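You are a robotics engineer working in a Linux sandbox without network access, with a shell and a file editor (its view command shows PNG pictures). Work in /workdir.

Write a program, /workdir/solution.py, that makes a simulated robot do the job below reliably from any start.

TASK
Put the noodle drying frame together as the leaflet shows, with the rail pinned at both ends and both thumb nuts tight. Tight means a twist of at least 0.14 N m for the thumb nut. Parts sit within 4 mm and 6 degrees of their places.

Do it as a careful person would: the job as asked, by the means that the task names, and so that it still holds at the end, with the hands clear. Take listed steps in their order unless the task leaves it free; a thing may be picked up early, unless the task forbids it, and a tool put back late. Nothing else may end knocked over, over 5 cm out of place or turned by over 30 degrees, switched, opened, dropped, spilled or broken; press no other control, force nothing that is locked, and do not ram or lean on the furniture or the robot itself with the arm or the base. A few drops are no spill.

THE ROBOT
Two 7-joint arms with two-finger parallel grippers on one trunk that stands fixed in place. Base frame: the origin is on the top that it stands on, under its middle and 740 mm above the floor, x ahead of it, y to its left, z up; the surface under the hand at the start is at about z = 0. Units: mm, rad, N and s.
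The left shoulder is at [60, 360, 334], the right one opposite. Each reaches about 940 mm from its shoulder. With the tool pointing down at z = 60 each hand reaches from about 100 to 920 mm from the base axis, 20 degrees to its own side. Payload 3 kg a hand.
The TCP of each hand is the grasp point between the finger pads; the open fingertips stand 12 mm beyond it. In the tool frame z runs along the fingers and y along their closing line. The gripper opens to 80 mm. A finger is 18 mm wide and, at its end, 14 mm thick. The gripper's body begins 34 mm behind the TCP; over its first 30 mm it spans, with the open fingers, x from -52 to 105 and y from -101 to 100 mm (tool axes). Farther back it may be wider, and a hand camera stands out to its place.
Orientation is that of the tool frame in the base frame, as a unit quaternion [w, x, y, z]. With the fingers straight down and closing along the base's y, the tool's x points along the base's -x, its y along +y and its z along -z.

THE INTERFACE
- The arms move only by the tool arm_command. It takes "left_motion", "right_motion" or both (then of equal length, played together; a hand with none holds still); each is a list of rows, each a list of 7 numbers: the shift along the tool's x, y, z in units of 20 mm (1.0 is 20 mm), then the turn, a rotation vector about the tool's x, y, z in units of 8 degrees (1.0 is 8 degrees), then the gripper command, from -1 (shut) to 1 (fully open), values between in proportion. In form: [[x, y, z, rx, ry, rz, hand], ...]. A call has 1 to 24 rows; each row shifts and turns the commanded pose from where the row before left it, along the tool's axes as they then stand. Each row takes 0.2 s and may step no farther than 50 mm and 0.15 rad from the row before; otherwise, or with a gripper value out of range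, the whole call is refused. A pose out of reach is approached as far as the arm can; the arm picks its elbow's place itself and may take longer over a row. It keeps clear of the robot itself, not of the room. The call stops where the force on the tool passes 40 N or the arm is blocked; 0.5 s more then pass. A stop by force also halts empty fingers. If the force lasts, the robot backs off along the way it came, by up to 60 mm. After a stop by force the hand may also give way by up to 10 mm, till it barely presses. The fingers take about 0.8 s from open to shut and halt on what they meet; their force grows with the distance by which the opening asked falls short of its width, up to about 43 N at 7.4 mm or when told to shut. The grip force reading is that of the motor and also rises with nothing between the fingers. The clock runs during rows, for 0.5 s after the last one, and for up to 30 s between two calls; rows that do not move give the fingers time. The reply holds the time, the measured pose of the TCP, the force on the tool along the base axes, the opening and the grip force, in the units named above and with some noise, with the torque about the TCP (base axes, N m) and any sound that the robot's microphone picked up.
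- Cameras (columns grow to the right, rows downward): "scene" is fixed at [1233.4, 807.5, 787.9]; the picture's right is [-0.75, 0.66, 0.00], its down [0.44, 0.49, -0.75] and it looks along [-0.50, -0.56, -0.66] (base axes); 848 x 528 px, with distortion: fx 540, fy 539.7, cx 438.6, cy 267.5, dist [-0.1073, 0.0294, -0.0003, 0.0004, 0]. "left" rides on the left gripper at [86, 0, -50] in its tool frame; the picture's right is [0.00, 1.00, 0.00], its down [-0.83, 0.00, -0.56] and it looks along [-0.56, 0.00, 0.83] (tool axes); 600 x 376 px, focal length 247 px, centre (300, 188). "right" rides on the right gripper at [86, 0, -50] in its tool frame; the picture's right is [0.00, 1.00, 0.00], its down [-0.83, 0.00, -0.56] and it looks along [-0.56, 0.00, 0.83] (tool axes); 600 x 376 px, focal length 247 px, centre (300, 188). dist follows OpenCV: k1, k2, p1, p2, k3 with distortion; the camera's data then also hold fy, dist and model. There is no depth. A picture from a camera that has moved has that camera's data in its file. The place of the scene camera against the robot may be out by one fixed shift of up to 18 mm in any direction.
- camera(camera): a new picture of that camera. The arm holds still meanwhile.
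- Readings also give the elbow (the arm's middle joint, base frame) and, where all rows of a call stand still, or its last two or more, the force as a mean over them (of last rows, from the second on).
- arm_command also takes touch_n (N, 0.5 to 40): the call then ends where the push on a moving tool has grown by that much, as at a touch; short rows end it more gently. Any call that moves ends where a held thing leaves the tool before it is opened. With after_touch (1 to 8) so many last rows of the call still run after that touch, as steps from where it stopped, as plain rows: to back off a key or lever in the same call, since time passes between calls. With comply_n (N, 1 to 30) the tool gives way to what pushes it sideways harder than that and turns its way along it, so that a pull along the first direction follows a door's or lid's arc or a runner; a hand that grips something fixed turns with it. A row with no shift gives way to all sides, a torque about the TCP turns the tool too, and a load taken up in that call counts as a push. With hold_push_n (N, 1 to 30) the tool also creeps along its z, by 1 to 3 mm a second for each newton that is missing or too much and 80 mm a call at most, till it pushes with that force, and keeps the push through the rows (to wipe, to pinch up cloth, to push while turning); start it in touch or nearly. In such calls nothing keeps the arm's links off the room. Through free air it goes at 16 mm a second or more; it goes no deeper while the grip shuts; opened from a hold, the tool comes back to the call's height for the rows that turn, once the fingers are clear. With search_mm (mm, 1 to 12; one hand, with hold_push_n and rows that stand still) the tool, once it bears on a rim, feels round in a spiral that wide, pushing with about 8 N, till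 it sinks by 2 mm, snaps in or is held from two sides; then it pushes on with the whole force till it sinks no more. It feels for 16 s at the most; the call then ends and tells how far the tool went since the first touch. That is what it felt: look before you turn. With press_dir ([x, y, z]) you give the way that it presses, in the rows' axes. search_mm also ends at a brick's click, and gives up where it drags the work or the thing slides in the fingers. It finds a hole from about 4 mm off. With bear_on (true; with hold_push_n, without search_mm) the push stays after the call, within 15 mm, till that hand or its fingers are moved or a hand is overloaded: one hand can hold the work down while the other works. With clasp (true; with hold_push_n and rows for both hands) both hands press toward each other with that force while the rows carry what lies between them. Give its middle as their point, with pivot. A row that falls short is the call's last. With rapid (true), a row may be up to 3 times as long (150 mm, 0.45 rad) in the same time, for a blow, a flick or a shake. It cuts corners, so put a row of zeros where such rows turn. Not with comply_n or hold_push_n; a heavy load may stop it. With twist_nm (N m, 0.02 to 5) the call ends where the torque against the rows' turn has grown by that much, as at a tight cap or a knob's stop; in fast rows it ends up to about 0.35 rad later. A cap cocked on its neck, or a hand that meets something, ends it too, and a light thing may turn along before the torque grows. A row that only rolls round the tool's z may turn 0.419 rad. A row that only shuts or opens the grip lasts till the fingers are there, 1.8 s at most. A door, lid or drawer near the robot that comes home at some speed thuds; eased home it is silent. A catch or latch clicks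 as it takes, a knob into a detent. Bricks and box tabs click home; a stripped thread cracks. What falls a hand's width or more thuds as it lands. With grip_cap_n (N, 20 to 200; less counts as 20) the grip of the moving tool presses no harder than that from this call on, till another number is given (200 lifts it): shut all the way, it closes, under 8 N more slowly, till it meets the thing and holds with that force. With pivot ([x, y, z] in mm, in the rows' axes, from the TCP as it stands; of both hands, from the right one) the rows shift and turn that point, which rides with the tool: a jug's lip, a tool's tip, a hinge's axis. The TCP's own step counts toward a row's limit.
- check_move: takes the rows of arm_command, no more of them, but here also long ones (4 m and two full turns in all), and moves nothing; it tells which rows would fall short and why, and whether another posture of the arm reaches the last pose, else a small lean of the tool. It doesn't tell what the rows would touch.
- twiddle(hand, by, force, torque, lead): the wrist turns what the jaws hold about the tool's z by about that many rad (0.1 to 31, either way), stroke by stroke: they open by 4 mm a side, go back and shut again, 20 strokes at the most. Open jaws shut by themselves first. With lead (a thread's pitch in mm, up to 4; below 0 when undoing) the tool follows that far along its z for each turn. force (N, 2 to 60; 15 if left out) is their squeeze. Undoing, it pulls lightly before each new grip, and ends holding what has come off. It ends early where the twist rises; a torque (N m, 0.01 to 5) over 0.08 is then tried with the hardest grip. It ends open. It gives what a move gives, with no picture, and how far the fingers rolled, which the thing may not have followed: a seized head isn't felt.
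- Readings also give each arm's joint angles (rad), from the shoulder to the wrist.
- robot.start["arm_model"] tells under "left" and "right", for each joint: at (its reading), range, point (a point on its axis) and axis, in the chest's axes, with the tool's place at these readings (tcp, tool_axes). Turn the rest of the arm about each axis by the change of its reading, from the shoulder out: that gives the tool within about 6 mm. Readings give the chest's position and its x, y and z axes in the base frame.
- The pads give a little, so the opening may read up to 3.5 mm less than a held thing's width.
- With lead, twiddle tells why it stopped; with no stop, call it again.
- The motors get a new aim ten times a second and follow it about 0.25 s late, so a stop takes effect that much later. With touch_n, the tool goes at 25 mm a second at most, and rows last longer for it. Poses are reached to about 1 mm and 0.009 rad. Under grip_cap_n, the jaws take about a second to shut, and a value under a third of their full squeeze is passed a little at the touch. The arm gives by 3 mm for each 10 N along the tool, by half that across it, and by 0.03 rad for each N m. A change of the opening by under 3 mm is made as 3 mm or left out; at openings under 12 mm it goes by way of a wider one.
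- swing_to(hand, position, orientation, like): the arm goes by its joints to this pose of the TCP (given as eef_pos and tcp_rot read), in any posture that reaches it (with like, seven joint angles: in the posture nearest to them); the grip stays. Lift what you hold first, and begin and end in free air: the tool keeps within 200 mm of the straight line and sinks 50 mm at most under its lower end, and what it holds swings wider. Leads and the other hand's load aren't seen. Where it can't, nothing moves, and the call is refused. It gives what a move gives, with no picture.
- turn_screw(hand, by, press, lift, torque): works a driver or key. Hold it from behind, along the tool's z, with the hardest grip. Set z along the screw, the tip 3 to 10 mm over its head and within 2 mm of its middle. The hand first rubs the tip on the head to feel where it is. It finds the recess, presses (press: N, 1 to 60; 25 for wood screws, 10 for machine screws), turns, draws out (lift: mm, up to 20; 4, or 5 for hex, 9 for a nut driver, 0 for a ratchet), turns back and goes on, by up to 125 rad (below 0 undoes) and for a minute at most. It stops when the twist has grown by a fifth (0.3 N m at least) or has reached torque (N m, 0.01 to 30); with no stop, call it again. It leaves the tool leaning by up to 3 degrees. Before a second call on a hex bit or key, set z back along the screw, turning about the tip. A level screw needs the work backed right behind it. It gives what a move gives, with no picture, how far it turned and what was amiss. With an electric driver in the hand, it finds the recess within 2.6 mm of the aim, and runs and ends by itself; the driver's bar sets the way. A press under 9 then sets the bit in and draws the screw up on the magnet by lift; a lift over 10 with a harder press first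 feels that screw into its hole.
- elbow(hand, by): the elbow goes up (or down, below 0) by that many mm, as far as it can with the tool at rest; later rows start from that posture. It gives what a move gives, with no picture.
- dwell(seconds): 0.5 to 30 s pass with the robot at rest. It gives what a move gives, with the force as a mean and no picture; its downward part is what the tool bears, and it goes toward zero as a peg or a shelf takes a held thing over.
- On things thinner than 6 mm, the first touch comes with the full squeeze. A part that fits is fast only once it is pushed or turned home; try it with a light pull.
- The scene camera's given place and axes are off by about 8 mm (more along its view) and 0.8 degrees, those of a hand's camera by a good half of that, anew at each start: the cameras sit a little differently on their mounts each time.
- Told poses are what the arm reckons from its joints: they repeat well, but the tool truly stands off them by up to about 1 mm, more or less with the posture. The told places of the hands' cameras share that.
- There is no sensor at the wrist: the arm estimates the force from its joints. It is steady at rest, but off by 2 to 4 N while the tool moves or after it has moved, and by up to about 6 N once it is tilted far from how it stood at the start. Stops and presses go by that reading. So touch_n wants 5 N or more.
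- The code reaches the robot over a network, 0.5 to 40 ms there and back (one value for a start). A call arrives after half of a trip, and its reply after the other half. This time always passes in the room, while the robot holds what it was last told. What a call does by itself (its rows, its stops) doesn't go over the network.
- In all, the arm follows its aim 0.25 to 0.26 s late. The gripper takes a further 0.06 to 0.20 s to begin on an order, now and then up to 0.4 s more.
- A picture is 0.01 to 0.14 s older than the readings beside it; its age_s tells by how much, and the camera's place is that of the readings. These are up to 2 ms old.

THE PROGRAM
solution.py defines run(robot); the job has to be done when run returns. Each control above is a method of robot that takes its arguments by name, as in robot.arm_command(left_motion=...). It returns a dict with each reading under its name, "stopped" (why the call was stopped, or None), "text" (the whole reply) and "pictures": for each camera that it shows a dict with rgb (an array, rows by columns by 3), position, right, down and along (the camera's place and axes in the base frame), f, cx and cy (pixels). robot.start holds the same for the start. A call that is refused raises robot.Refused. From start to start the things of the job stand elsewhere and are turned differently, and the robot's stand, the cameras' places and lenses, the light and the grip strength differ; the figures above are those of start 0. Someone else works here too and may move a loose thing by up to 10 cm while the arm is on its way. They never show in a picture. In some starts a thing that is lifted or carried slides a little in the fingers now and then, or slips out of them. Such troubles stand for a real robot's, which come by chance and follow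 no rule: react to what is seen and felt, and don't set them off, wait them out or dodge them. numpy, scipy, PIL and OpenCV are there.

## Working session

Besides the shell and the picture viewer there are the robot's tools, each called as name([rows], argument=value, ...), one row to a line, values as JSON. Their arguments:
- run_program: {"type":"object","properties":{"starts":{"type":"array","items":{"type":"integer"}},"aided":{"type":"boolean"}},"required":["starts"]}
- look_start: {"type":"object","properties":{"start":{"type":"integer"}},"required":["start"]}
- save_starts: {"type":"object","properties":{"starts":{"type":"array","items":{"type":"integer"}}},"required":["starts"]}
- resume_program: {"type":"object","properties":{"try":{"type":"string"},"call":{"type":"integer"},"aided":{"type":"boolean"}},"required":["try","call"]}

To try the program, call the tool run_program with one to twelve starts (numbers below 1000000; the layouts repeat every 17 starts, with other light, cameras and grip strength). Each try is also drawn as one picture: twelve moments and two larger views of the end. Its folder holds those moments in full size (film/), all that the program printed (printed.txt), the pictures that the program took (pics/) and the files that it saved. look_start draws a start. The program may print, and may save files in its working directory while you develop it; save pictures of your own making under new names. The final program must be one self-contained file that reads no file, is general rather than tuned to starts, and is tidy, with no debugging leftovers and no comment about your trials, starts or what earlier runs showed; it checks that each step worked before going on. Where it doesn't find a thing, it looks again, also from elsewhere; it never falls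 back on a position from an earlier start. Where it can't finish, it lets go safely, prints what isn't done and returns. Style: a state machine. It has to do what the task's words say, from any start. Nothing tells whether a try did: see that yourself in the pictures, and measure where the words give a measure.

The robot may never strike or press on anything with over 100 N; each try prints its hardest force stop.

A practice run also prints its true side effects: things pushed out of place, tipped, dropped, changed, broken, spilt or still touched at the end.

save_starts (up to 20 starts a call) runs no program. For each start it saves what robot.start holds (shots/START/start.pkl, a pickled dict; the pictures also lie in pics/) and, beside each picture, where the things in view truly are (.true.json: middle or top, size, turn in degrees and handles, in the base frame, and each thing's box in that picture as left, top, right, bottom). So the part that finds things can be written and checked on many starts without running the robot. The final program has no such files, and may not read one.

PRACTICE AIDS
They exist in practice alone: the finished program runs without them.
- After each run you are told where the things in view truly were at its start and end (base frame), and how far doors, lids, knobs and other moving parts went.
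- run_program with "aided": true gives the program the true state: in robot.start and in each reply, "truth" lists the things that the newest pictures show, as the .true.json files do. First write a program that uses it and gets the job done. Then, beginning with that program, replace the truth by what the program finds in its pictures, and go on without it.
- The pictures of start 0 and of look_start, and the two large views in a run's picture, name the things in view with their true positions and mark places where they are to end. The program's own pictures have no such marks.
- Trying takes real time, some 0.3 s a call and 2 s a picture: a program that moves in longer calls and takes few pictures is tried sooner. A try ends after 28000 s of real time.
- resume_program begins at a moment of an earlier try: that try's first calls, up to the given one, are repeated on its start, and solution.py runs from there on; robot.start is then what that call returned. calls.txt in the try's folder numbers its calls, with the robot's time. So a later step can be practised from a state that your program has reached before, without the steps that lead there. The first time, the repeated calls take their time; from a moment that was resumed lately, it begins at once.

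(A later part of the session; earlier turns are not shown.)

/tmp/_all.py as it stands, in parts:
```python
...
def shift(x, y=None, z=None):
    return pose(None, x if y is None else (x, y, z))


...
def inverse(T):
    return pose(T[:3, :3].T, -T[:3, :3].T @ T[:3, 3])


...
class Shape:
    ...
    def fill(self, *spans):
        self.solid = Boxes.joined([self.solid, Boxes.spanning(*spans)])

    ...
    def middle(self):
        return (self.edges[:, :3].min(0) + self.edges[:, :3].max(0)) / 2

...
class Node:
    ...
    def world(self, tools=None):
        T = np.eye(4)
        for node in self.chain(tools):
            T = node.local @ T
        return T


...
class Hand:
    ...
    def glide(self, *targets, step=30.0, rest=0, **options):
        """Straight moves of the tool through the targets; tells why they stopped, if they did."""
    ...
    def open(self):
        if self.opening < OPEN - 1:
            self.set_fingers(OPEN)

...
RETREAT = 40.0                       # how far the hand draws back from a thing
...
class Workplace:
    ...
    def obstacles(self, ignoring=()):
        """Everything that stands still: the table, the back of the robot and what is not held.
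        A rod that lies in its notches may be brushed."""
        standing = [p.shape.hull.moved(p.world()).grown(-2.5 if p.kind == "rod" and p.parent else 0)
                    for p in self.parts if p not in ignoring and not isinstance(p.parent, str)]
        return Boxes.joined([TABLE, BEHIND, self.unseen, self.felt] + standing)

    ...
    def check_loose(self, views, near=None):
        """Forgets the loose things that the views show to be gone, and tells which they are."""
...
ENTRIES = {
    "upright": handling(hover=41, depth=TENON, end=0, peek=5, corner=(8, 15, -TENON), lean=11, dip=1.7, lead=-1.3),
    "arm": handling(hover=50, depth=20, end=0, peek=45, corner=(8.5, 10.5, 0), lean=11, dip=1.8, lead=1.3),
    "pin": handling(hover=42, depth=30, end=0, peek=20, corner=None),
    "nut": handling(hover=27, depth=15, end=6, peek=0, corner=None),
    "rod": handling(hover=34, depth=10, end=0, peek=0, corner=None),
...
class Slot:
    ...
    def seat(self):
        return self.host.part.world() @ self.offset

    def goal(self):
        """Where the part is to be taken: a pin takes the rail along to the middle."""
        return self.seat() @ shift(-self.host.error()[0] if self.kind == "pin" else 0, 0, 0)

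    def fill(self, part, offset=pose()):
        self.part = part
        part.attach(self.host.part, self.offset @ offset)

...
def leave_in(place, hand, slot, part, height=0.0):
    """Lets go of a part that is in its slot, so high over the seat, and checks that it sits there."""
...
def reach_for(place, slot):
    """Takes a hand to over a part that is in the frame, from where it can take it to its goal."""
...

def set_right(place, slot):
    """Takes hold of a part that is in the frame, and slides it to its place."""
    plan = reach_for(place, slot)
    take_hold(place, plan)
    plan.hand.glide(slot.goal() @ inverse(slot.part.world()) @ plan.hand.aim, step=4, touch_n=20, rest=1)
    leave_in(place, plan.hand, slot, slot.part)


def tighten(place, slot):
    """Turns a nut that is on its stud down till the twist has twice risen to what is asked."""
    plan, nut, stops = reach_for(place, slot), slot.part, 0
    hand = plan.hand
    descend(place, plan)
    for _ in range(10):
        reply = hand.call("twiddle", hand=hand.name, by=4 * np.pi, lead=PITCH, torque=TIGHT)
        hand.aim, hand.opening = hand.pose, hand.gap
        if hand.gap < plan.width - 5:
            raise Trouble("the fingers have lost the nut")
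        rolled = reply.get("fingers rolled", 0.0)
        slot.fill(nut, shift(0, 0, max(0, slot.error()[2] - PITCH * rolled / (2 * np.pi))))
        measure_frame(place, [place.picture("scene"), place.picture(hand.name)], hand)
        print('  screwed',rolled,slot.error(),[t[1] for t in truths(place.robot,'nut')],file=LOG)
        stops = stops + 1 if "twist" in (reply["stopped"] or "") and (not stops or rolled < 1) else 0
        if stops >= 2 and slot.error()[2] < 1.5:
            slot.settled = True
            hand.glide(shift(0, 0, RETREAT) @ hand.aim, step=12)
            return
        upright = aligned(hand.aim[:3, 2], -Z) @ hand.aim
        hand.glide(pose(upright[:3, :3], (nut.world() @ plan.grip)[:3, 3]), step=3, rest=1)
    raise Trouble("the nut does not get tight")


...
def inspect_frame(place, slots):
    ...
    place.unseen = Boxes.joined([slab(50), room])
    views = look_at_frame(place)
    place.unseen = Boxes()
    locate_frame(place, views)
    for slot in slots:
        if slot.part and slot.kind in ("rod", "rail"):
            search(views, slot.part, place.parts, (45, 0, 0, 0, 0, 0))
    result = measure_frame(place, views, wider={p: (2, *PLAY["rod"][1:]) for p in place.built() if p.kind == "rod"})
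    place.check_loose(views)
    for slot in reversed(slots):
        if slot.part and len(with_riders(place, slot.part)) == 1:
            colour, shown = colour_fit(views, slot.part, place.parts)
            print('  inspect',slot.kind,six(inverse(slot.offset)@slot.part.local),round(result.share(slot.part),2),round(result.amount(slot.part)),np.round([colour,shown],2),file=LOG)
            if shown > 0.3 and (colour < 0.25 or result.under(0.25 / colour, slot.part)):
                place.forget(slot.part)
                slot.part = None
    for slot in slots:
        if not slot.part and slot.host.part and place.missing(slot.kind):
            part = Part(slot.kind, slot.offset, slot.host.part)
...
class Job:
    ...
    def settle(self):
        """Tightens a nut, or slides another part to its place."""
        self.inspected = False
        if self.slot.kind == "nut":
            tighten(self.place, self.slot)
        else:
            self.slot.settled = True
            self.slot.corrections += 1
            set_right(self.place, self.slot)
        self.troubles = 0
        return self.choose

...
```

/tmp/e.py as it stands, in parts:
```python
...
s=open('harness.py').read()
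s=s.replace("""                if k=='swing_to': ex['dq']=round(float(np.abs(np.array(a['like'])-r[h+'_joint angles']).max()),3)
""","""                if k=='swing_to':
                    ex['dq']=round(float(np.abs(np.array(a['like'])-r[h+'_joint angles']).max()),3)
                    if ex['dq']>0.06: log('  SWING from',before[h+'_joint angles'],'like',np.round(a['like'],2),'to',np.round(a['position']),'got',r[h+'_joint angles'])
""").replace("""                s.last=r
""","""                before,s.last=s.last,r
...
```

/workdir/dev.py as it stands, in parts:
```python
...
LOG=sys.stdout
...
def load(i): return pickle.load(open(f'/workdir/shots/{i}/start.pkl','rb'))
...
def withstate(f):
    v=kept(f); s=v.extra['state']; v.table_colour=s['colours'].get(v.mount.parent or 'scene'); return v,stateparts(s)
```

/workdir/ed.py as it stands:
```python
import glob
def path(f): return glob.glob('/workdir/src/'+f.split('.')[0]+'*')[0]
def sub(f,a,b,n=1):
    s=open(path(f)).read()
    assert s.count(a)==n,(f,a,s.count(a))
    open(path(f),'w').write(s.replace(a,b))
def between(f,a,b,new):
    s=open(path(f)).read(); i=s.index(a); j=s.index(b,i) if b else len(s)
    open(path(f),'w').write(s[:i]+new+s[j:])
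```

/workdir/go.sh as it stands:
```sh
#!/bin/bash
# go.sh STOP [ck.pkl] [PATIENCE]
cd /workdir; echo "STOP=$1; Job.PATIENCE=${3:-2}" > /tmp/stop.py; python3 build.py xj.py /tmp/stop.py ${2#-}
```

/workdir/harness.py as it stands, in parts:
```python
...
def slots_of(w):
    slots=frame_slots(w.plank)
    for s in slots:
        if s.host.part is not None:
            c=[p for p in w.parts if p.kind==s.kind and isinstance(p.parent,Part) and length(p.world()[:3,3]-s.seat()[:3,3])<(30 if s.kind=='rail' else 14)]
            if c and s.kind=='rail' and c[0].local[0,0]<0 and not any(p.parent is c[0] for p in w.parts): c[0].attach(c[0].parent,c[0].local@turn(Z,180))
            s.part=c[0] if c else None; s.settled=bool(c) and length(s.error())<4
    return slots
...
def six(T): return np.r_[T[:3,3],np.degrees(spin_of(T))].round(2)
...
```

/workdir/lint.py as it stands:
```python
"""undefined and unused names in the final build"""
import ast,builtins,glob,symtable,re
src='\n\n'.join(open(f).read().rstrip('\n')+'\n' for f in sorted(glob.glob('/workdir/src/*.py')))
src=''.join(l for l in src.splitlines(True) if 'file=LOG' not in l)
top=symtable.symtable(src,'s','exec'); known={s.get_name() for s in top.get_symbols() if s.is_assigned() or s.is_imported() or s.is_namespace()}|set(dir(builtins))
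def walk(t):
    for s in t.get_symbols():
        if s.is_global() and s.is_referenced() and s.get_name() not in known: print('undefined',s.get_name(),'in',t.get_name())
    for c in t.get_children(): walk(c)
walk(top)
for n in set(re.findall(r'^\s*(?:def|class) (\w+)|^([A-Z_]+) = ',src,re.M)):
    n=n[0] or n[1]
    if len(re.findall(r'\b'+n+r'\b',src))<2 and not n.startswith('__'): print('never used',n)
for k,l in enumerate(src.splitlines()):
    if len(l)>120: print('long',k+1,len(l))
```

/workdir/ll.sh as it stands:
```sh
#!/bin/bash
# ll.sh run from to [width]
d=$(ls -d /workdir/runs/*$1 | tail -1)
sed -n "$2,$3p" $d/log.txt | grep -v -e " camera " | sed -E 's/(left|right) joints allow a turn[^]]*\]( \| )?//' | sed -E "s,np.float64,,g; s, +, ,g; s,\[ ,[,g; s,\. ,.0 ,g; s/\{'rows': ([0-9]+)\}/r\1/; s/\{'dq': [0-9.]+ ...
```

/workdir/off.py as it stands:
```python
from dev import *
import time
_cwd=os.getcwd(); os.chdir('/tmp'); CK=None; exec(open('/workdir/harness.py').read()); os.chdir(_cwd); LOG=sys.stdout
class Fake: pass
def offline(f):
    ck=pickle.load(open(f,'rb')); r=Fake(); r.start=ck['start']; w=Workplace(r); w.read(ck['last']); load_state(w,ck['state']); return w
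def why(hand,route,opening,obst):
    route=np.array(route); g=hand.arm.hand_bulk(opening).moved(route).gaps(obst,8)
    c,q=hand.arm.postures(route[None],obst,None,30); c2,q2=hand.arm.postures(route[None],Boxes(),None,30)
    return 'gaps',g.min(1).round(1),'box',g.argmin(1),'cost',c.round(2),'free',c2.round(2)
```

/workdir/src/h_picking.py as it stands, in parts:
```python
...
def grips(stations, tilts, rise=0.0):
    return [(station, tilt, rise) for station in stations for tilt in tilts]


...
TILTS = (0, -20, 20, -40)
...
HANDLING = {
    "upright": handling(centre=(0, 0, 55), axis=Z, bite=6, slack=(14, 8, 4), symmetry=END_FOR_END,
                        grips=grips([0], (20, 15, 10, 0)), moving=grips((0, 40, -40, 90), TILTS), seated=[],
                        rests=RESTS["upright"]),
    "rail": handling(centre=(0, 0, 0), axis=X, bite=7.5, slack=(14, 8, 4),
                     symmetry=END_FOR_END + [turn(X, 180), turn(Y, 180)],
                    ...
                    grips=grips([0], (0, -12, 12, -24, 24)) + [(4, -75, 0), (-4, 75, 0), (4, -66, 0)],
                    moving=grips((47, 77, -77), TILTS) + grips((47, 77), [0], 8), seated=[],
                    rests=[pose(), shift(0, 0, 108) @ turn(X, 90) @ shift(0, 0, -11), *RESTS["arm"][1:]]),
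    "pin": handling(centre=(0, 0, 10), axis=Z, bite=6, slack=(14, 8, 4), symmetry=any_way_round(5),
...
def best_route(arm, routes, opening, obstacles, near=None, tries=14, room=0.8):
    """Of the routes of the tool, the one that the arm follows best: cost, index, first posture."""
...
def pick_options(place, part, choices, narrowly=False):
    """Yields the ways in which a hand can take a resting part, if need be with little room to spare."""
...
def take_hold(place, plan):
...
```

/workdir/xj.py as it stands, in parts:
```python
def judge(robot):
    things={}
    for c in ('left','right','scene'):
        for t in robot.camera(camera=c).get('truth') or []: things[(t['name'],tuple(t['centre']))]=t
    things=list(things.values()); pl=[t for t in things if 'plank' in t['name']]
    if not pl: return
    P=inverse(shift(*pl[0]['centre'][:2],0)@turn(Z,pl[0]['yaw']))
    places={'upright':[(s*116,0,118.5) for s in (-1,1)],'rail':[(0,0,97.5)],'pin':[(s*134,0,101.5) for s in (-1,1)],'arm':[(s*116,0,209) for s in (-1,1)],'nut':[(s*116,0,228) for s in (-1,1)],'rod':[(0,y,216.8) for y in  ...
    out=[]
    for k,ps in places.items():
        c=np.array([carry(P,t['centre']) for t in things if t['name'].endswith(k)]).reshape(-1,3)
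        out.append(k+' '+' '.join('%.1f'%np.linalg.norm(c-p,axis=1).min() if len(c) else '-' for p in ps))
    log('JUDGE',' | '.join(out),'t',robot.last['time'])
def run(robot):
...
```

```bash
cd /workdir && sed -i "s/    log('JUDGE',' | '.join(out),'t',robot.last\['time'\])/    ang={k:[round((t['yaw']-pl[0]['yaw']+90)%180-90) for t in things if t['name'].endswith(k)] for k in ('upright','rail','arm','rod')}\n    log('JUDGE',' | '.join(out),'t',robot.last['time'],'yaw',*ang.values())/" xj.py && for d in runs/03[3-6]*; do if grep -q "ASTRAY" $d/log.txt; then echo "== $d"; awk '/ASTRAY/{f=1} f' $d/log.txt | grep -e ASTRAY -e "REACH" -e "inspect rod" -e TROUBLE -e JUDGE | sed -E 's/ +/ /g; s/ inspect rod \[ ?([-0-9.]+) .*/\1/; s/(REACH [a-z]+ [a-z]+ [0-9.]+ \[[^]]*\]).*/\1/; s/JUDGE.*rod/JUDGE rod/' | tr '\n' ';' | cut -c1-900; echo; fi; done
```

```text
== runs/033_start26
ASTRAY rail [-2.89 0.16 -0.33];REACH rail left 1.41 [-2.59 -0.11 -0.28];0.87;0.75;1.31;0.85;0.27;1.13;JUDGE rod 2.2 2.4 2.3 0.9 0.9 0.8 t 1282.3;

== runs/033_start30
ASTRAY rail [-2.76 0.24 -0.04];REACH rail left 1.17 [-4.04 -0.15 -0.1 ];TROUBLE no nut can be taken to its place;TROUBLE no nut can be taken to its place;TROUBLE no nut can be taken to its place;TROUBLE no nut can be taken to its place;TROUBLE no nut can be taken to its place;TROUBLE no nut can be taken to its place;TROUBLE no nut can be taken to its place;JUDGE rod 287.1 290.4 296.6 319.2 333.4 349.7 t 889.0;

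== runs/033_start44
ASTRAY rail [-14.84 0.18 -0.17];REACH rail right 0.88 [-16.53 0.24 -0.17];REACH nut left 0.02 [-0.03 0.1 6.75];REACH nut left 0.0 [-0.05 0.05 6.75];-0.84;-0.18;0.42;1.03;1.75;1.53;JUDGE rod 0.3 0.8 0.4 0.7 0.3 0.3 t 1328.3;

== runs/033_start46
ASTRAY rod [3.53 0.51 0.57];REACH rod left 1.16 [3.53 0.24 1.56];2.18;1.57;1.44;1.14;0.61;-0.82;JUDGE rod 0.9 1.3 1.4 0.7 0.7 2.1 t 1266.1;

== runs/034_start34
ASTRAY rod [5.9 0.08 0.72];REACH rod left 1.09 [5.9 0.24 0.9 ];-0.85;0.79;0.82;0.97;0.4;0.56;ASTRAY rail [ 2.9 0.4 -0.44];REACH rail left 1.54 [-0.24 0.17 -0.3 ];-1.58;0.41;0.69;1.14;0.64;0.34;JUDGE rod 0.4 0.8 1.2 1.1 0.7 1.4 t 1357.6;

== runs/034_start38
ASTRAY rod [ 3.11 -0. 0.83];REACH rod right 1.35 [3.1 0.06 1.11];-1.;-0.39;0.59;0.85;2.62;-1.52;ASTRAY rod [2.62 0.18 0.7 ];REACH rod left 4.17 [2.61 0.07 0.42];-1.;-0.27;0.49;0.48;0.02;-1.97;JUDGE rod 1.5 0.7 0.7 0.4 1.6 2.7 t 1614.5;

== runs/034_start52
ASTRAY rod [5.09 0.88 0.85];REACH rod right 1.5 [5.09 0.26 1.1 ];-0.1;0.93;1.25;2.63;2.69;3.;ASTRAY rod [3. 0.01 0.86];ASTRAY rod [ 2.69 -0.03 0.68];ASTRAY rod [2.63 0.31 0.63];REACH rod left 1.13 [3. 0.47 0.58];REACH rod left 1.0 [2.7 0.32 0.5 ];REACH rod left 1.01 [2.64 0.46 1.04];-0.72;0.11;0.87;0.33;-0.55;-0.4;JUDGE rod 0.7 0.7 0.4 0.7 0.6 1.7 t 1309.7;

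== runs/034_start57
ASTRAY rod [2.09 0.62 1.78];REACH rod left 0.13 [2.12 0.4 2.25];TROUBLE the rod does not sit in its place;-1.96;0.84;-1.06;2.08;ASTRAY rod [-1.96 0.43 1.83];REACH rod left 1.3 [-1.94 0.11 2.16];0.04;-2.16;0.55;-0.21;-1.21;2.28;ASTRAY rod [-2.16 0.64 1.51];REACH rod left 1.29 [-2.14 0.03 1.75];1.88;-1.17;1.23;-0.03;-1.9;0.97;JUDGE rod 1.8 0.8 0.3 1.9 0.7 2.3 t 1486.4;

== runs/036_start72
ASTRAY rod [3.71 0.65 0.01];ASTRAY rod [5.28 0.61 0.02];REACH rod right 1.5 [ 3.7 -0.09 0.49];REACH rod left 1.3 [ 5.26 -0.45 0.57];-6.77;4.1;-0.11;1.82;2.23;1.74;ASTRAY rod [ 4.1 0.7 -0. ];ASTRAY rod [-6.77 1.48 0.11];REACH rod right 4.19 [ 4.1 -0.49 0.67];REACH rod left 2.41 [-6.78 0.44 0.43];-0.24;4.89;0.31;1.17;1.17;0.14;ASTRAY rod [4.89 1.27 0.06];REACH rod left 2.43 [ 4.89 -0.21 0.6 ];-4.02;1.88;-1.29;1.62;2.36;2.09;ASTRAY rod [-4.02 1.54 0.13];REACH rod left 3.43 [-4.03 0.83 0.43];-0.55;2.82;-0.69;1.22;1.63;1.17;ASTRAY rod [2.82 0.99 0.1 ];REACH rod left 3.05 [ 2.82 -0.1 0.69];-1.77;2.11;-0.98;1.57;1.93;1.89;JUDGE rod 2.4 1.5 1.9 1.9 1.7 1.5 t 1656.6;

== runs/036_start80
ASTRAY rod [2.85 0.34 0.43];REACH rod left 1.1 [2.85 0.06 0.79];0.6;-0.81;0.47;0.34;-1.1;2.32;JUDGE rod 0.2 1.9 0.5 0.8 1.2 1.5 t 1196.1;
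```

```bash
cd /workdir && n=$(grep -n "CHECKPOINT 09" runs/036_start72/log.txt | cut -d: -f1); sed -n "$n,\$p" runs/036_start72/log.txt | grep -e "PLAN" -e seated -e REACH -e TROUBLE -e "inspect rod" -e "home" -e SLID -e "aim inhand" -e near | sed -E 's/ +/ /g; s/cpu.*//; s/host.*//' | cut -c1-140
```

```text
REACH nut right 0.4 [0.02 0.06 7.07] [ -0.06 -0.1 16. -103.22 -147.4 -1.32]
 near right [0.496, -0.11, 0.342, 2.463, 0.058, 0.778, -0.403] [ 60. 25. 19. -11. -7. 17. 32. 60. 60. 60.]
 near right [0.487, -0.115, 0.351, 2.464, 0.061, 0.778, -0.284] [ 60. 26. 20. -12. -8. 16. 31. 60. 60. 60.]
PLAN rod right 0.58 [ 424.92 -570.57 16. ] [ -0. 0. 7.5 -0. 179.99 -0. ] False 
 aim inhand [ -0.62 1.04 7.87 -0.09 -179.73 0.15] 
home [-0.4 0.2 -0.1] [ 1.3 -0.1 3.2]
seated rod [-0. -0.2 1. 0. 0.14 0.14] 
PLAN rod right 0.59 [ 423.96 -530.47 15.99] [ -0. 0. 9.42 -0. -165.01 0. ] False 
 aim inhand [ -2.46 1. 9.09 0.06 165.21 -0.4 ] 
home [-0.4 -0.3 -0.4] [-0.2 -1.2 5.3]
seated rod [-0. 0.32 1.33 -0. -0.01 0.11] 
PLAN rod right 0.66 [ 420.14 -481.99 16.04] [ -0. -0. 9.42 0. -165.01 -0. ] False 
 aim inhand [ -2.16 1.03 8.83 -0.01 165.34 -0.27] 
home [-0.2 -0.5 0.2] [1.3 1. 4.7]
seated rod [-0. -0. 1.95 -0. -0.03 -0.02] 
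PLAN rod right 1.56 [ 416.95 -398.15 16.07] [ -0. -0. 9.42 0. -165.01 -0. ] False 
 aim inhand [ -2. 0.97 9.7 -0.02 165.1 -0.09] 
home [ 0.1 -0.6 1.1] [-1.5 -0.9 10.7]
seated rod [-0. -0.32 1.89 0. -0.06 -0.02] 
PLAN rod right 5.74 [ 425.2 -354.63 16.08] [ 60. 0. 10.39 -0. -150.01 0. ] False 
TROUBLE the rod cannot be brought to its place as it is held
 inspect rod [ 5.28 0.61 0.03 0. 0.03 -0.06] 0.93 243 [1. 0.95]
 inspect rod [ 3.71 0.65 0.03 0. 0.01 -0.1 ] 0.97 278 [1. 1.]
 inspect rod [ 1.13 0.18 0.01 0. 0.06 -0.02] 0.97 289 [1. 1.]
 inspect rod [ 0.53 0.34 -0.06 0. 0.14 0.04] 0.96 280 [1. 1.]
SLID [ 45.96 1.57 40.21 -0.41 149.54 -0.07] [ 31.9 1.47 56.28 -1.09 138.38 -0.18] 0.7029702970297029 0.8178830739968643
 aim inhand [ 31.9 1.46 56.29 -1.14 138.38 -0.18] 
home [-0.2 -0.4 -0.2] [-0.3 0.6 2.5]
seated rod [-0. 0.51 1.59 -0. 0.03 0.16] 
REACH rod right 1.5 [ 3.7 -0.09 0.49] [ -0.01 -0. 7.5 0. 179.91 0.01]
seated rod [-0. 0.46 1.31 -0. 0.3 0.15] 
REACH rod left 1.3 [ 5.26 -0.45 0.57] [ -0.01 0. 7.5 -0. 179.9 -0.01]
seated rod [-0. 0.48 1.07 -0. 0.43 0.03] 
PLAN rod right 2.35 [ 418.98 -439.59 16.03] [ -0. -0. 9.42 0. -165.01 -0. ] False 
 aim inhand [ -1.95 1.02 9.39 0.02 165.11 -0.41] 
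home [ 0.2 -0. -0.1] [-0.8 -0.4 4.2]
seated rod [ 0. -0.32 1.73 -0. -0.01 0. ] 
 inspect rod [-6.77 1.48 0.23 0. 0.05 -0.01] 0.88 267 [1. 1.]
 inspect rod [ 4.1 0.7 -0.01 0. 0.08 -0.01] 0.91 277 [1. 1.]
 inspect rod [-0.11 0.55 -0.14 0. 0.18 0.01] 0.9 265 [1. 1.]
 inspect rod [ 1.82 0.91 0.31 0. 0.06 -0.03] 0.97 288 [1. 1.]
 inspect rod [ 2.23 0. 0.41 0. 0.04 -0.02] 0.96 319 [1. 1.]
 inspect rod [ 1.74 0.17 0.46 0. -0. 0.02] 0.93 303 [1. 1.]
REACH rod right 4.19 [ 4.1 -0.49 0.67] [ -0.01 -0. 9.42 0. -165.09 -0.04]
seated rod [ 0. 0.33 1.98 -0. -0.02 0.01] 
REACH rod left 2.41 [-6.78 0.44 0.43] [ -0.01 0. 7.5 -0. 179.96 -0.01]
seated rod [-0. 0.18 0.94 -0. 0.44 0.1 ] 
 inspect rod [-0.24 0.96 0.09 0. 0.15 0.13] 0.92 233 [0.99 1. ]
 inspect rod [4.89 1.27 0.11 0. 0.1 0.13] 0.91 254 [0.99 1. ]
 inspect rod [0.31 0.5 0.33 0. 0.03 0.03] 0.94 264 [0.99 0.98]
 inspect rod [ 1.17 0.96 -0.03 0. 0.08 0.07] 0.95 283 [1. 1.]
 inspect rod [1.17 0.19 0.26 0. 0.08 0. ] 0.91 273 [1. 1.]
 inspect rod [ 0.14 0.26 0.05 0. -0.03 0.03] 0.96 302 [1. 1.]
REACH rod left 2.43 [ 4.89 -0.21 0.6 ] [ -0.01 -0. 7.5 0. 179.9 0.01]
seated rod [-0. -0.05 1.55 -0. 0.33 0.07] 
 inspect rod [-4.02 1.54 0.26 0. 0.16 0.01] 0.91 233 [0.99 1. ]
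 inspect rod [1.88 0.95 0.3 0. 0.08 0.05] 0.92 255 [0.99 1. ]
 inspect rod [-1.29 0.31 0.39 0. -0. -0. ] 0.92 258 [1. 0.98]
 inspect rod [ 1.62 1.1 0.01 0. 0. -0.04] 0.96 287 [1. 1.]
 inspect rod [ 2.36 0.57 0.4 0. -0.03 0.03] 0.9 275 [1. 1.]
 inspect rod [ 2.09 0.51 0.15 0. -0.12 0.02] 0.96 301 [1. 1.]
REACH rod left 3.43 [-4.03 0.83 0.43] [ 39.98 -0. 7.5 0. 179.84 0.02]
seated rod [-0. 0.83 1.06 -0. 0.51 0.2 ] 
 inspect rod [-0.55 1.63 0.4 0. 0.13 0.14] 0.91 242 [0.99 1. ]
 inspect rod [2.82 0.99 0.21 0. 0.12 0.1 ] 0.92 249 [1. 1.]
 inspect rod [-0.69 0.66 0.34 0. 0.01 -0. ] 0.95 266 [0.99 0.98]
 inspect rod [ 1.22 1.22 0.04 0. 0.01 -0.04] 0.96 281 [1. 1.]
 inspect rod [ 1.63 0.79 0.39 -0. -0.02 0.07] 0.88 269 [1. 1.]
 inspect rod [ 1.17 0.78 0.07 -0. -0.08 0.08] 0.94 297 [1. 1.]
REACH rod left 3.05 [ 2.82 -0.1 0.69] [ -0.02 -0. 9.42 0. -165.11 -0.03]
seated rod [-0. 0.27 2.16 -0. 0.08 0.02] 
 inspect rod [-1.77 1.68 0.21 0. 0.14 0.07] 0.91 233 [0.99 1. ]
 inspect rod [2.11 1.36 0.19 0. 0.09 0.03] 0.91 254 [0.99 1. ]
 inspect rod [-0.98 0.41 0.49 0. -0.02 -0.02] 0.92 259 [0.99 0.98]
 inspect rod [ 1.57 0.99 0.09 0. -0.01 -0.04] 0.96 285 [1. 1.]
 inspect rod [ 1.93 0.54 0.46 0. -0.09 0.06] 0.9 277 [1. 1.]
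 inspect rod [ 1.89 0.49 0.19 0. -0.1 0.07] 0.95 301 [1. 1.]
```

```bash
cd /workdir && ls start0/pics shots | head -30; python3 -c "
import json
d=json.load(open('shots/0/pics/000_scene.true.json'))
print({k:v for k,v in d.items() if k!='things'})
for t in d['things']: print(t)
" | cut -c1-260 | head -12
```

```text
shots:
0
1
10
11
12
13
14
15
16
2
3
4
5
6
7
8
9

start0/pics:
000_left.json
000_left.png
000_right.json
000_right.png
000_scene.json
000_scene.png
{'time_s': 0.0}
{'name': 'frame plank', 'centre': [641.0, 121.0, 14.0], 'size': [300.0, 120.0, 28.0], 'yaw': 84.0, 'tilt': 0, 'foot_top_z': [0.0, 28.0], 'box': [374, 211, 496, 313]}
{'name': 'frame upright', 'centre': [718.0, 329.0, 8.0], 'size': [16.0, 46.0, 232.0], 'yaw': 1.0, 'tilt': 90, 'foot_top_z': [0.0, 16.0], 'box': [420, 301, 515, 366]}
{'name': 'notched arm', 'centre': [669.0, 643.0, 11.0], 'size': [28.0, 216.0, 22.0], 'yaw': 90.0, 'tilt': 0, 'foot_top_z': [0.0, 22.0], 'box': [575, 375, 666, 466]}
{'name': 'locking pin', 'centre': [787.0, 139.0, 9.0], 'size': [18.0, 18.0, 48.0], 'yaw': -140.0, 'tilt': 90, 'foot_top_z': [-2.0, 19.0], 'box': [379, 289, 396, 299]}
{'name': 'frame upright', 'centre': [710.0, 417.0, 8.0], 'size': [16.0, 46.0, 232.0], 'yaw': 14.0, 'tilt': 90, 'foot_top_z': [0.0, 16.0], 'box': [466, 317, 541, 401]}
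{'name': 'notched arm', 'centre': [657.0, 548.0, 11.0], 'size': [28.0, 216.0, 22.0], 'yaw': 70.0, 'tilt': 0, 'foot_top_z': [0.0, 22.0], 'box': [526, 353, 638, 408]}
{'name': 'locking pin', 'centre': [833.0, 271.0, 24.0], 'size': [18.0, 18.0, 48.0], 'yaw': -141.0, 'tilt': 0, 'foot_top_z': [0.0, 48.0], 'box': [402, 324, 411, 345]}
{'name': 'frame rail', 'centre': [750.0, 127.0, 10.0], 'size': [304.0, 20.0, 20.0], 'yaw': 87.0, 'tilt': 0, 'foot_top_z': [0.0, 20.0], 'box': [353, 241, 443, 329]}
{'name': 'drying rod', 'centre': [611.0, -346.0, 16.0], 'size': [300.0, 12.0, 12.0], 'yaw': 167.0, 'tilt': 11, 'foot_top_z': [9.0, 23.0], 'box': [274, 154, 379, 185]}
{'name': 'drying rod', 'centre': [620.0, -307.0, 16.0], 'size': [300.0, 12.0, 12.0], 'yaw': 167.0, 'tilt': 11, 'foot_top_z': [9.0, 23.0], 'box': [278, 160, 385, 192]}
{'name': 'drying rod', 'centre': [631.0, -264.0, 16.0], 'size': [300.0, 12.0, 12.0], 'yaw': 167.0, 'tilt': 11, 'foot_top_z': [9.0, 23.0], 'box': [283, 168, 392, 201]}
```

View /workdir/runs/036_start78/film.png

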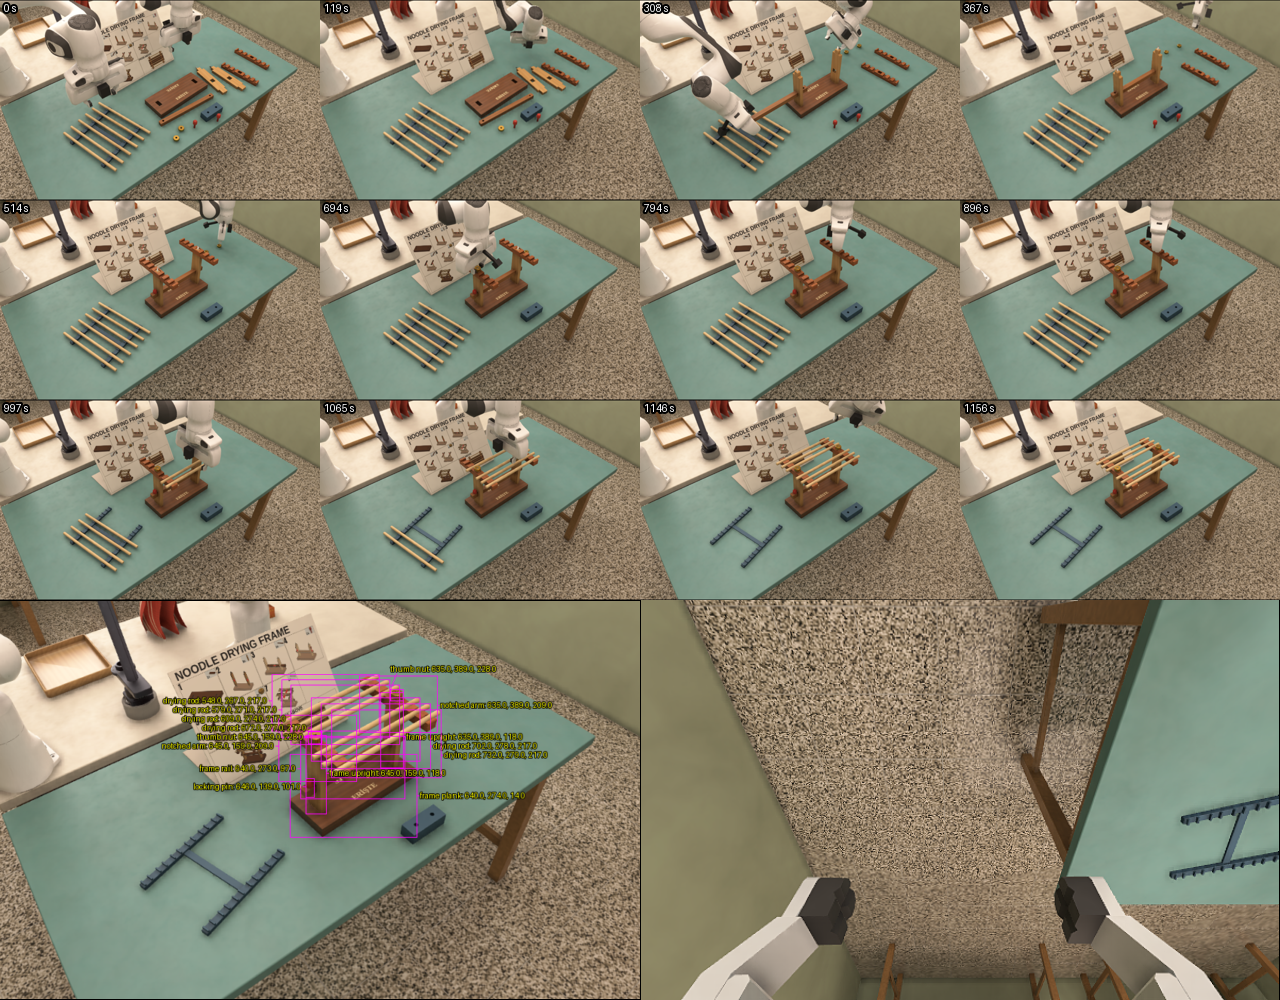

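```bash
cd /workdir && cp -r src /tmp/src_036 && cat > e_.py <<'EOF'
from ed import *
sub('h_','''                    moving=grips((47, 77, -77), TILTS) + grips((47, 77), [0], 8), seated=[],
''','''                    moving=grips((47, 77, -77), TILTS) + grips((47, 77), [0], 8), seated=grips([0], (0, -12, 12), 2),
''')
sub('i_','''        """Where the part is to be taken: a pin takes the rail along to the middle."""
''','''        """Where the part is to be taken: a pin takes the rail along to the middle,
        and an arm that is on its upright turns that square."""
        if self.kind == "arm" and self.part:
            return self.host.seat() @ self.offset
''')
between('i_','def set_right(','def tighten(','''def set_right(place, slot):
    """Takes hold of a part that is in the frame and moves it to its place.
    A rod is lifted for that, or it would drag the arms round."""
    plan = reach_for(place, slot)
    hand, lift = plan.hand, shift(0, 0, ENTRIES["rod"].depth if slot.kind == "rod" else 0)
    take_hold(place, plan)
    goal = slot.goal() @ inverse(slot.part.world()) @ hand.aim
    hand.glide(lift @ hand.aim, lift @ goal, goal, step=4, touch_n=20, rest=1)
    if slot.kind == "arm":
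        slot.host.fill(slot.host.part)
    leave_in(place, hand, slot, slot.part)


''')
sub('j_','''        """Tightens a nut, or slides another part to its place."""
        self.inspected = False
        if self.slot.kind == "nut":
            tighten(self.place, self.slot)
''','''        """Tightens a nut, which leaves the arm under it askew, or sets another part right."""
        self.inspected = False
        if self.slot.kind == "nut":
            tighten(self.place, self.slot)
            next(slot for slot in self.slots if slot.kind == "arm" and slot.host is self.slot.host).settled = False
''')
sub('i_','''    place.check_loose(views)
    for slot in reversed(slots):''','''    place.check_loose(views)
    print('  skew',[round(six(inverse(place.plank.local)@s.part.world())[5],2) for s in slots if s.part and s.kind in ('upright','arm')],file=LOG)
    for slot in reversed(slots):''')
EOF
python3 e_.py && ./go.sh 15 runs/036_start72/ck_09.pkl 8 && python3 lint.py; cat > t_.py <<'EOF'
from off import *
import dev; dev.six=six
for d in sorted(glob.glob('runs/036*')):
    w=offline(d+'/ck_09.pkl'); slots=slots_of(w); out=[]
    for slot in slots:
        if slot.kind=='arm':
            c=[]
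            for plan in pick_options(w,slot.part,HANDLING['arm'].seated):
                end=slot.goal()@plan.grip; route=[slot.part.world()@plan.grip,end,end@shift(0,0,-RETREAT)]
                c.append(plan.cost+best_route(plan.hand.arm,[route],plan.opening,w.obstacles([slot.part]),plan.joints)[0])
            out.append((len(c),round(min(c+[99]),2),six(inverse(w.plank.local)@slot.part.world())[5]))
    w=offline(d+'/ck_15.pkl'); slots=slots_of(w)
    print(d,out,[six(inverse(w.plank.local)@s.part.world())[5] for s in slots if s.kind in('upright','arm')])
EOF
python3 t_.py | sed 's/np.float64//g'
```

```text
resume at call 553
2762 lines
runs/036_start70 [(12, (0.14), (-1.82)), (6, (1.36), (0.0))] [(-0.31), (-0.82), (-1.04), (-0.94)]
runs/036_start71 [(12, (0.32), (-1.81)), (10, (1.56), (-0.22))] [(-0.56), (-1.21), (-1.55), (-2.22)]
runs/036_start72 [(10, (0.7), (-2.27)), (12, (1.99), (0.37))] [(-0.92), (0.05), (-0.74), (0.16)]
runs/036_start75 [(10, (0.03), (-1.82)), (6, (1.32), (0.22))] [(-0.95), (0.21), (-0.81), (0.45)]
runs/036_start76 [(12, (0.05), (1.72)), (6, (1.21), (-0.01))] [(0.56), (0.73), (0.82), (0.84)]
runs/036_start77 [(12, (0.04), (-0.95)), (6, (1.32), (0.34))] [(-0.24), (-0.74), (-0.96), (-1.18)]
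runs/036_start78 [(10, (0.02), (-2.1)), (6, (1.39), (-0.03))] [(-0.77), (-0.95), (-0.33), (-0.93)]
runs/036_start79 [(12, (0.1), (-2.43)), (8, (1.28), (0.16))] [(-0.89), (-1.14), (-1.26), (-1.5)]
runs/036_start80 [(12, (0.42), (-2.06)), (6, (1.27), (0.12))] [(-0.59), (-0.84), (-1.19), (-1.1)]
runs/036_start81 [(12, (0.18), (0.86)), (6, (1.38), (0.35))] [(0.29), (-1.12), (0.7), (-1.45)]
runs/036_start83 [(12, (0.37), (-2.77)), (10, (1.55), (0.27))] [(-0.72), (-1.08), (-1.54), (-1.49)]
runs/036_start84 [(12, (0.25), (-0.98)), (6, (1.54), (0.25))] [(-0.04), (-0.8), (-0.09), (-0.93)]
```

resume_program(try="036_start72", call=553, aided=true)

```text
start 72: the program ran to its end; ended at 1457 s after 262 calls; force stops 0; side effects: none; picture: runs/037_start72/film.png
truly, at the start (base frame, mm): frame plank middle [385.0, -127.0, 14.0], turned -84.0 degrees; frame upright middle [439.0, 116.0, 8.0], turned 13.0 degrees; notched arm middle [420.0, 272.0, 11.0], turned 90.0 degrees; locking pin middle [519.0, 45.0, 24.0], turned -21.0 degrees; frame upright middle [447.0, 207.0, 8.0], turned 6.0 degrees; notched arm middle [288.0, 415.0, 11.0], turned 105.0 degrees; locking pin middle [598.0, 114.0, 24.0], turned -104.0 degrees; frame rail middle [502.0, -160.0, 10.0], turned 90.0 degrees; drying rod middle [425.0, -568.0, 16.0], turned -179.0 degrees; drying rod middle [424.0, -529.0, 16.0], turned -179.0 degrees; drying rod middle [423.0, -485.0, 16.0], turned -179.0 degrees; drying rod middle [422.0, -443.0, 16.0], turned -179.0 degrees; drying rod middle [421.0, -401.0, 16.0], turned -179.0 degrees; drying rod middle [420.0, -359.0, 16.0], turned -179.0 degrees; thumb nut middle [583.0, -216.0, 8.0], turned 2.0 degrees; thumb nut middle [584.0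, -148.0, 8.0], turned -72.0 degrees
truly, at the end (base frame, mm): frame plank middle [384.0, -127.0, 14.0], turned -84.0 degrees; frame upright middle [396.0, -241.0, 118.0], turned 94.0 degrees; notched arm middle [373.0, -12.0, 209.0], turned 96.0 degrees; frame upright middle [373.0, -12.0, 118.0], turned -86.0 degrees; notched arm middle [396.0, -241.0, 209.0], turned -86.0 degrees; locking pin middle [398.0, -259.0, 101.0], turned -118.0 degrees; frame rail middle [384.0, -126.0, 97.0], turned 96.0 degrees; drying rod middle [476.0, -118.0, 217.0], turned -84.0 degrees; drying rod middle [446.0, -120.0, 217.0], turned -84.0 degrees; drying rod middle [416.0, -123.0, 217.0], turned -84.0 degrees; drying rod middle [353.0, -129.0, 217.0], turned -84.0 degrees; drying rod middle [292.0, -136.0, 217.0], turned -84.0 degrees; drying rod middle [323.0, -134.0, 217.0], turned -84.0 degrees; thumb nut middle [373.0, -12.0, 228.0], turned -3.0 degrees; thumb nut middle [396.0, -241.0, 228.0], turned -98.0 degrees
The frame is together.
```

```bash
cd /workdir; n=$(grep -n "REACH arm" runs/037_start72/log.txt | head -1 | cut -d: -f1); ./ll.sh 037_start72 $((n-22)) $((n+22)) 170; sed -n "$((n+22)),\$p" runs/037_start72/log.txt | grep -e "PLAN" -e seated -e REACH -e TROUBLE -e "inspect rod" -e "inspect arm" -e skew -e JUDGE -e SLID -e SHIFTED | sed -E 's/ +/ /g; s/cpu.*//; s/host.*//; s/np.float64//g' | cut -c1-170
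```

```text
 near right [0.483 -0.113 0.353 2.464 0.063 0.78 -0.297] [60.0 25.0 19.0 -11.0 -7.0 17.0 32.0 60.0 60.0 60.]
 = v562s
 = v563r
SHIFTED rail [1.3 -0.26 97.64 0.35 0.01 0.07] [0.45 -0.32 97.51 0.41 0.05 0.1 ] 886 907
 fit plank 0.99/177 upright 0.92/22,0.97/88 rail 0.95/147 arm 0.91/70,0.90/347 pin 0.75/5 nut 0.87/104,0.89/15
 screwed 0.035 [-0.23 -0.03 0.9 ] [[373.0 -12.0 228.0] [396.0 -241.0 228.0]]
#574 t=1143.2 arm_c r [371.9 -13.6 276.1] F[-0.6 0.7 0.3] gap 36.0 r4 
STATE choose
STATE settle
#575 t=1145.0 arm_c r [371.8 -13.5 276.8] F[-0.6 0.4 0.4] gap 80.0 r2 
#576 t=1146.1 swing r [456.8 -50.6 321.4] F[-1.1 1.2 0.1] gap 80.0  
#577 t=1147.4 swing r [430.4 -36.5 311.0] F[1.1 -1.8 1.6] gap 80.0  
#578 t=1148.7 swing r [402.6 -23.6 293.5] F[0.5 -0.3 1.3] gap 80.0  
 SWING from [1.241 -0.211 -0.436 2.41 -0.211 0.857 0.565] like [1.54 -0.21 -0.69 2.42 -0.17 0.89 0.91] to [372.0 -12.0 271.] got [1.466 -0.197 -0.62 2.423 -0.145 0.885 0.
#579 t=1150.0 swing r [371.7 -12.2 270.6] F[-0.5 -0.2 2.5] gap 80.0  
 = v564r
 = v565s
 fit plank 0.98/147 upright 0.97/85,0.93/28 rail 0.97/177 arm 0.91/101,0.92/261 pin 0.66/4 nut 0.85/91,0.85/15
REACH arm right 0.95 [0.03 -0.22 0.29] [0.04 -0.01 17.0 -127.05 -127.05 0.35]
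#582 t=1151.6 arm_c r [371.9 -11.8 260.5] F[-0.8 0.0 1.6] gap 42.0 r4 
#583 t=1154.3 arm_c r [371.6 -11.9 215.6] F[0.0 -0.6 2.9] gap 42.0 {touch_n: 15 rows: 11} 
#584 t=1155.6 arm_c r [371.6 -11.9 215.7] F[-0.1 -0.6 3.0] gap 27.7 r2 
#585 t=1157.1 arm_c r [371.7 -11.8 215.6] F[-0.1 -0.4 4.4] gap 27.7 {touch_n: 20 rows: 5} 
#586 t=1158.2 arm_c r [371.6 -11.8 214.5] F[0.1 -0.6 1.9] gap 37.7 r2 
#587 t=1159.7 arm_c r [372.5 -12.1 254.8] F[-0.6 0.3 -0.3] gap 37.7 r5 
#588 t=1161.0 arm_c r [372.6 -12.2 254.7] F[-0.7 0.3 -0.4] gap 79.8 r2 
 = v566r
 = v567s
 fit plank 0.92/226 upright 0.98/79,0.89/27 rail 0.97/179 arm 0.93/78,0.92/267 pin 0.67/4 nut 0.83/95,0.85/15
seated arm [0.01 -0.21 0.65 0.21 -0.08 0.17] host [115.99 -0.04 28.12 -0.22 -0.04 -0.18]
STATE choose
PLAN rod right 0.72 [423.96 -530.47 15.99] [-0.0 0.0 9.42 -0.0 -165.01 0.0 ] False cpu 14.1
STATE pick
#591 t=1171.0 swing r [372.4 -12.4 280.5] F[-1.1 0.4 -0.2] gap 79.8  
#592 t=1172.5 swing r [451.5 -135.3 279.4] F[-1.7 0.3 1.2] gap 79.8  
#593 t=1173.8 swing r [486.4 -272.2 278.5] F[-0.1 1.3 2.6] gap 79.8  
#594 t=1175.9 swing r [476.3 -408.4 279.4] F[-0.8 0.3 2.0] gap 79.8  
#595 t=1177.2 swing r [423.4 -530.3 279.9] F[-1.6 1.2 1.1] gap 79.8  
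#596 t=1179.0 swing r [437.4 -531.8 178.6] F[-0.7 -0.7 2.4] gap 79.8  
seated rod [ 0. -0.31 1.17 0. -0.08 -0.02] 
PLAN rod right 0.6 [ 423.04 -485.97 16.03] [ -0. -0. 9.42 0. -165.01 -0. ] False 
seated rod [ 0. -0.43 1.74 0. -0.04 -0.04] 
PLAN rod right 0.64 [ 424.92 -570.57 16. ] [ -0. 0. 7.5 -0. 179.99 -0. ] False 
seated rod [-0. -0.5 0.72 0. 0.18 -0. ] 
PLAN rod right 1.21 [ 422.05 -443.9 16.02] [ -0. -0. 9.42 0. -165.01 -0. ] False 
seated rod [-0. -0.27 1.87 0. 0.01 -0.07] 
PLAN rod right 4.42 [ 417.13 -355.73 16.09] [ -0. 0. 10.39 -0. -150.01 0. ] False 
seated rod [-0. -0.23 1.63 0. 0.23 -0.04] 
PLAN rod right 4.11 [ 420.88 -401.73 16.05] [ -0. -0. 9.42 0. -165.01 -0. ] False 
seated rod [ 0. -0.06 1.37 0. 0. 0.07] 
 skew [(-0.82), (-0.1), (-1.57), (-0.25)]
 inspect rod [ 1.01 0.41 0.2 0. 0.09 -0.02] 0.93 299 [1. 1.]
 inspect rod [ 4.38 0.39 0.24 0. 0.16 -0.01] 0.94 302 [1. 1.]
 inspect rod [ 1.91 0.25 0.41 0. 0.14 -0.06] 0.91 287 [1. 1.]
 inspect rod [ 1.86 -0.16 0.82 -0. -0.02 -0.12] 0.97 306 [1. 1.]
 inspect rod [ 1.34 0.22 0.67 -0. -0.08 0.06] 0.93 296 [1. 1.]
 inspect rod [ 0.15 -0.15 0.5 -0. 0.01 -0.05] 0.94 290 [0.98 1. ]
 inspect arm [-0.06 -0.17 0.17 0. -0.66 -0.15] 0.88 215 [0.97 0.73]
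 inspect arm [-0.25 -0.02 0.21 -0.05 -0.54 -0.75] 0.88 206 [0.99 0.69]
REACH rod left 2.84 [ 4.38 -0.54 0.44] [ -40.02 -0. 7.5 -180. 0. -0.26]
seated rod [ 0. -0.72 1.07 0. -0.29 0.03] 
 skew [(-0.81), (-0.41), (-1.52), (-0.1)]
 inspect rod [0.79 1.03 0.37 0. 0.13 0.2 ] 0.92 244 [1. 1.]
 inspect rod [-0.79 0.32 0.49 0. 0.09 0.03] 0.94 250 [1. 1.]
 inspect rod [ 1.59 -0.15 0.5 0. -0.06 -0.12] 0.93 249 [1. 0.96]
 inspect rod [ 1.38 0.43 -0.09 0. 0.04 -0.02] 0.98 286 [1. 1.]
 inspect rod [1.13 0.66 0.16 0. 0. 0.12] 0.92 312 [1. 1.]
 inspect rod [-0.39 0.29 -0.03 0. -0.06 -0.03] 0.96 336 [1. 1.]
 inspect arm [-0.03 0.07 0.07 0.16 0.3 0.3 ] 0.9 235 [0.99 0.54]
 inspect arm [-0.17 0.24 0.14 0.1 -0.64 -0.71] 0.89 196 [0.97 0.59]
JUDGE upright 1.3 1.5 | rail 1.1 | pin 1.3 1.4 | arm 1.2 1.4 | nut 1.2 1.4 | rod 0.8 0.9 1.6 0.7 0.7 0.8 t 1456.7 yaw [-2, -2] [0] [0, -2] [0, 0, 0, 0, 0, 0]
```

```bash
cd /workdir && cat > t_.py <<'EOF'
from off import *
import dev; dev.six=six
d='runs/037_start72/'
for f in sorted(glob.glob(d+'v*.pkl'))[:18]:
    v,P=withstate(f); pl=[p for p in P if p.kind=='plank'][0]
    print(v.name,[(p.kind[0],round(float(p.world()[1,3])),float(six(inverse(pl.local)@p.world())[5])) for p in P if p.kind in('upright','arm')])
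EOF
python3 t_.py
```

```text
v554r [('u', -243, -1.5), ('u', -12, 0.38), ('a', -241, -2.26), ('a', -12, 0.33)]
v555s [('u', -243, -1.5), ('u', -12, 0.38), ('a', -241, -2.26), ('a', -12, 0.33)]
v556s [('u', -242, -1.02), ('u', -12, -1.08), ('a', -240, -2.19), ('a', -12, -1.69)]
v557r [('u', -242, -1.02), ('u', -12, -1.08), ('a', -240, -2.19), ('a', -12, -1.69)]
v558s [('u', -243, -1.0), ('u', -12, -1.11), ('a', -240, -2.17), ('a', -12, -1.58)]
v559r [('u', -243, -1.0), ('u', -12, -1.11), ('a', -240, -2.17), ('a', -12, -1.58)]
v560s [('u', -242, -1.14), ('u', -12, 0.35), ('a', -240, -2.3), ('a', -12, -0.08)]
v561r [('u', -242, -1.14), ('u', -12, 0.35), ('a', -240, -2.3), ('a', -12, -0.08)]
v562s [('u', -242, -1.1), ('u', -12, -1.34), ('a', -241, -2.28), ('a', -12, -2.19)]
v563r [('u', -242, -1.1), ('u', -12, -1.34), ('a', -241, -2.28), ('a', -12, -2.19)]
v564r [('u', -242, -1.79), ('u', -11, -1.05), ('a', -241, -2.39), ('a', -12, -2.01)]
v565s [('u', -242, -1.79), ('u', -11, -1.05), ('a', -241, -2.39), ('a', -12, -2.01)]
v566r [('u', -242, -1.79), ('u', -12, -0.18), ('a', -241, -2.5), ('a', -12, -0.02)]
v567s [('u', -242, -1.79), ('u', -12, -0.18), ('a', -241, -2.5), ('a', -12, -0.02)]
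v568r [('u', -242, -1.79), ('u', -12, -0.18), ('a', -241, -2.5), ('a', -12, -0.02)]
v569s [('u', -242, -1.79), ('u', -12, -0.18), ('a', -241, -2.5), ('a', -12, -0.02)]
v570r [('u', -242, -1.79), ('u', -12, -0.18), ('a', -241, -2.5), ('a', -12, -0.02)]
v571r [('u', -242, -1.34), ('u', -11, -0.22), ('a', -242, -2.37), ('a', -10, 0.03)]
```

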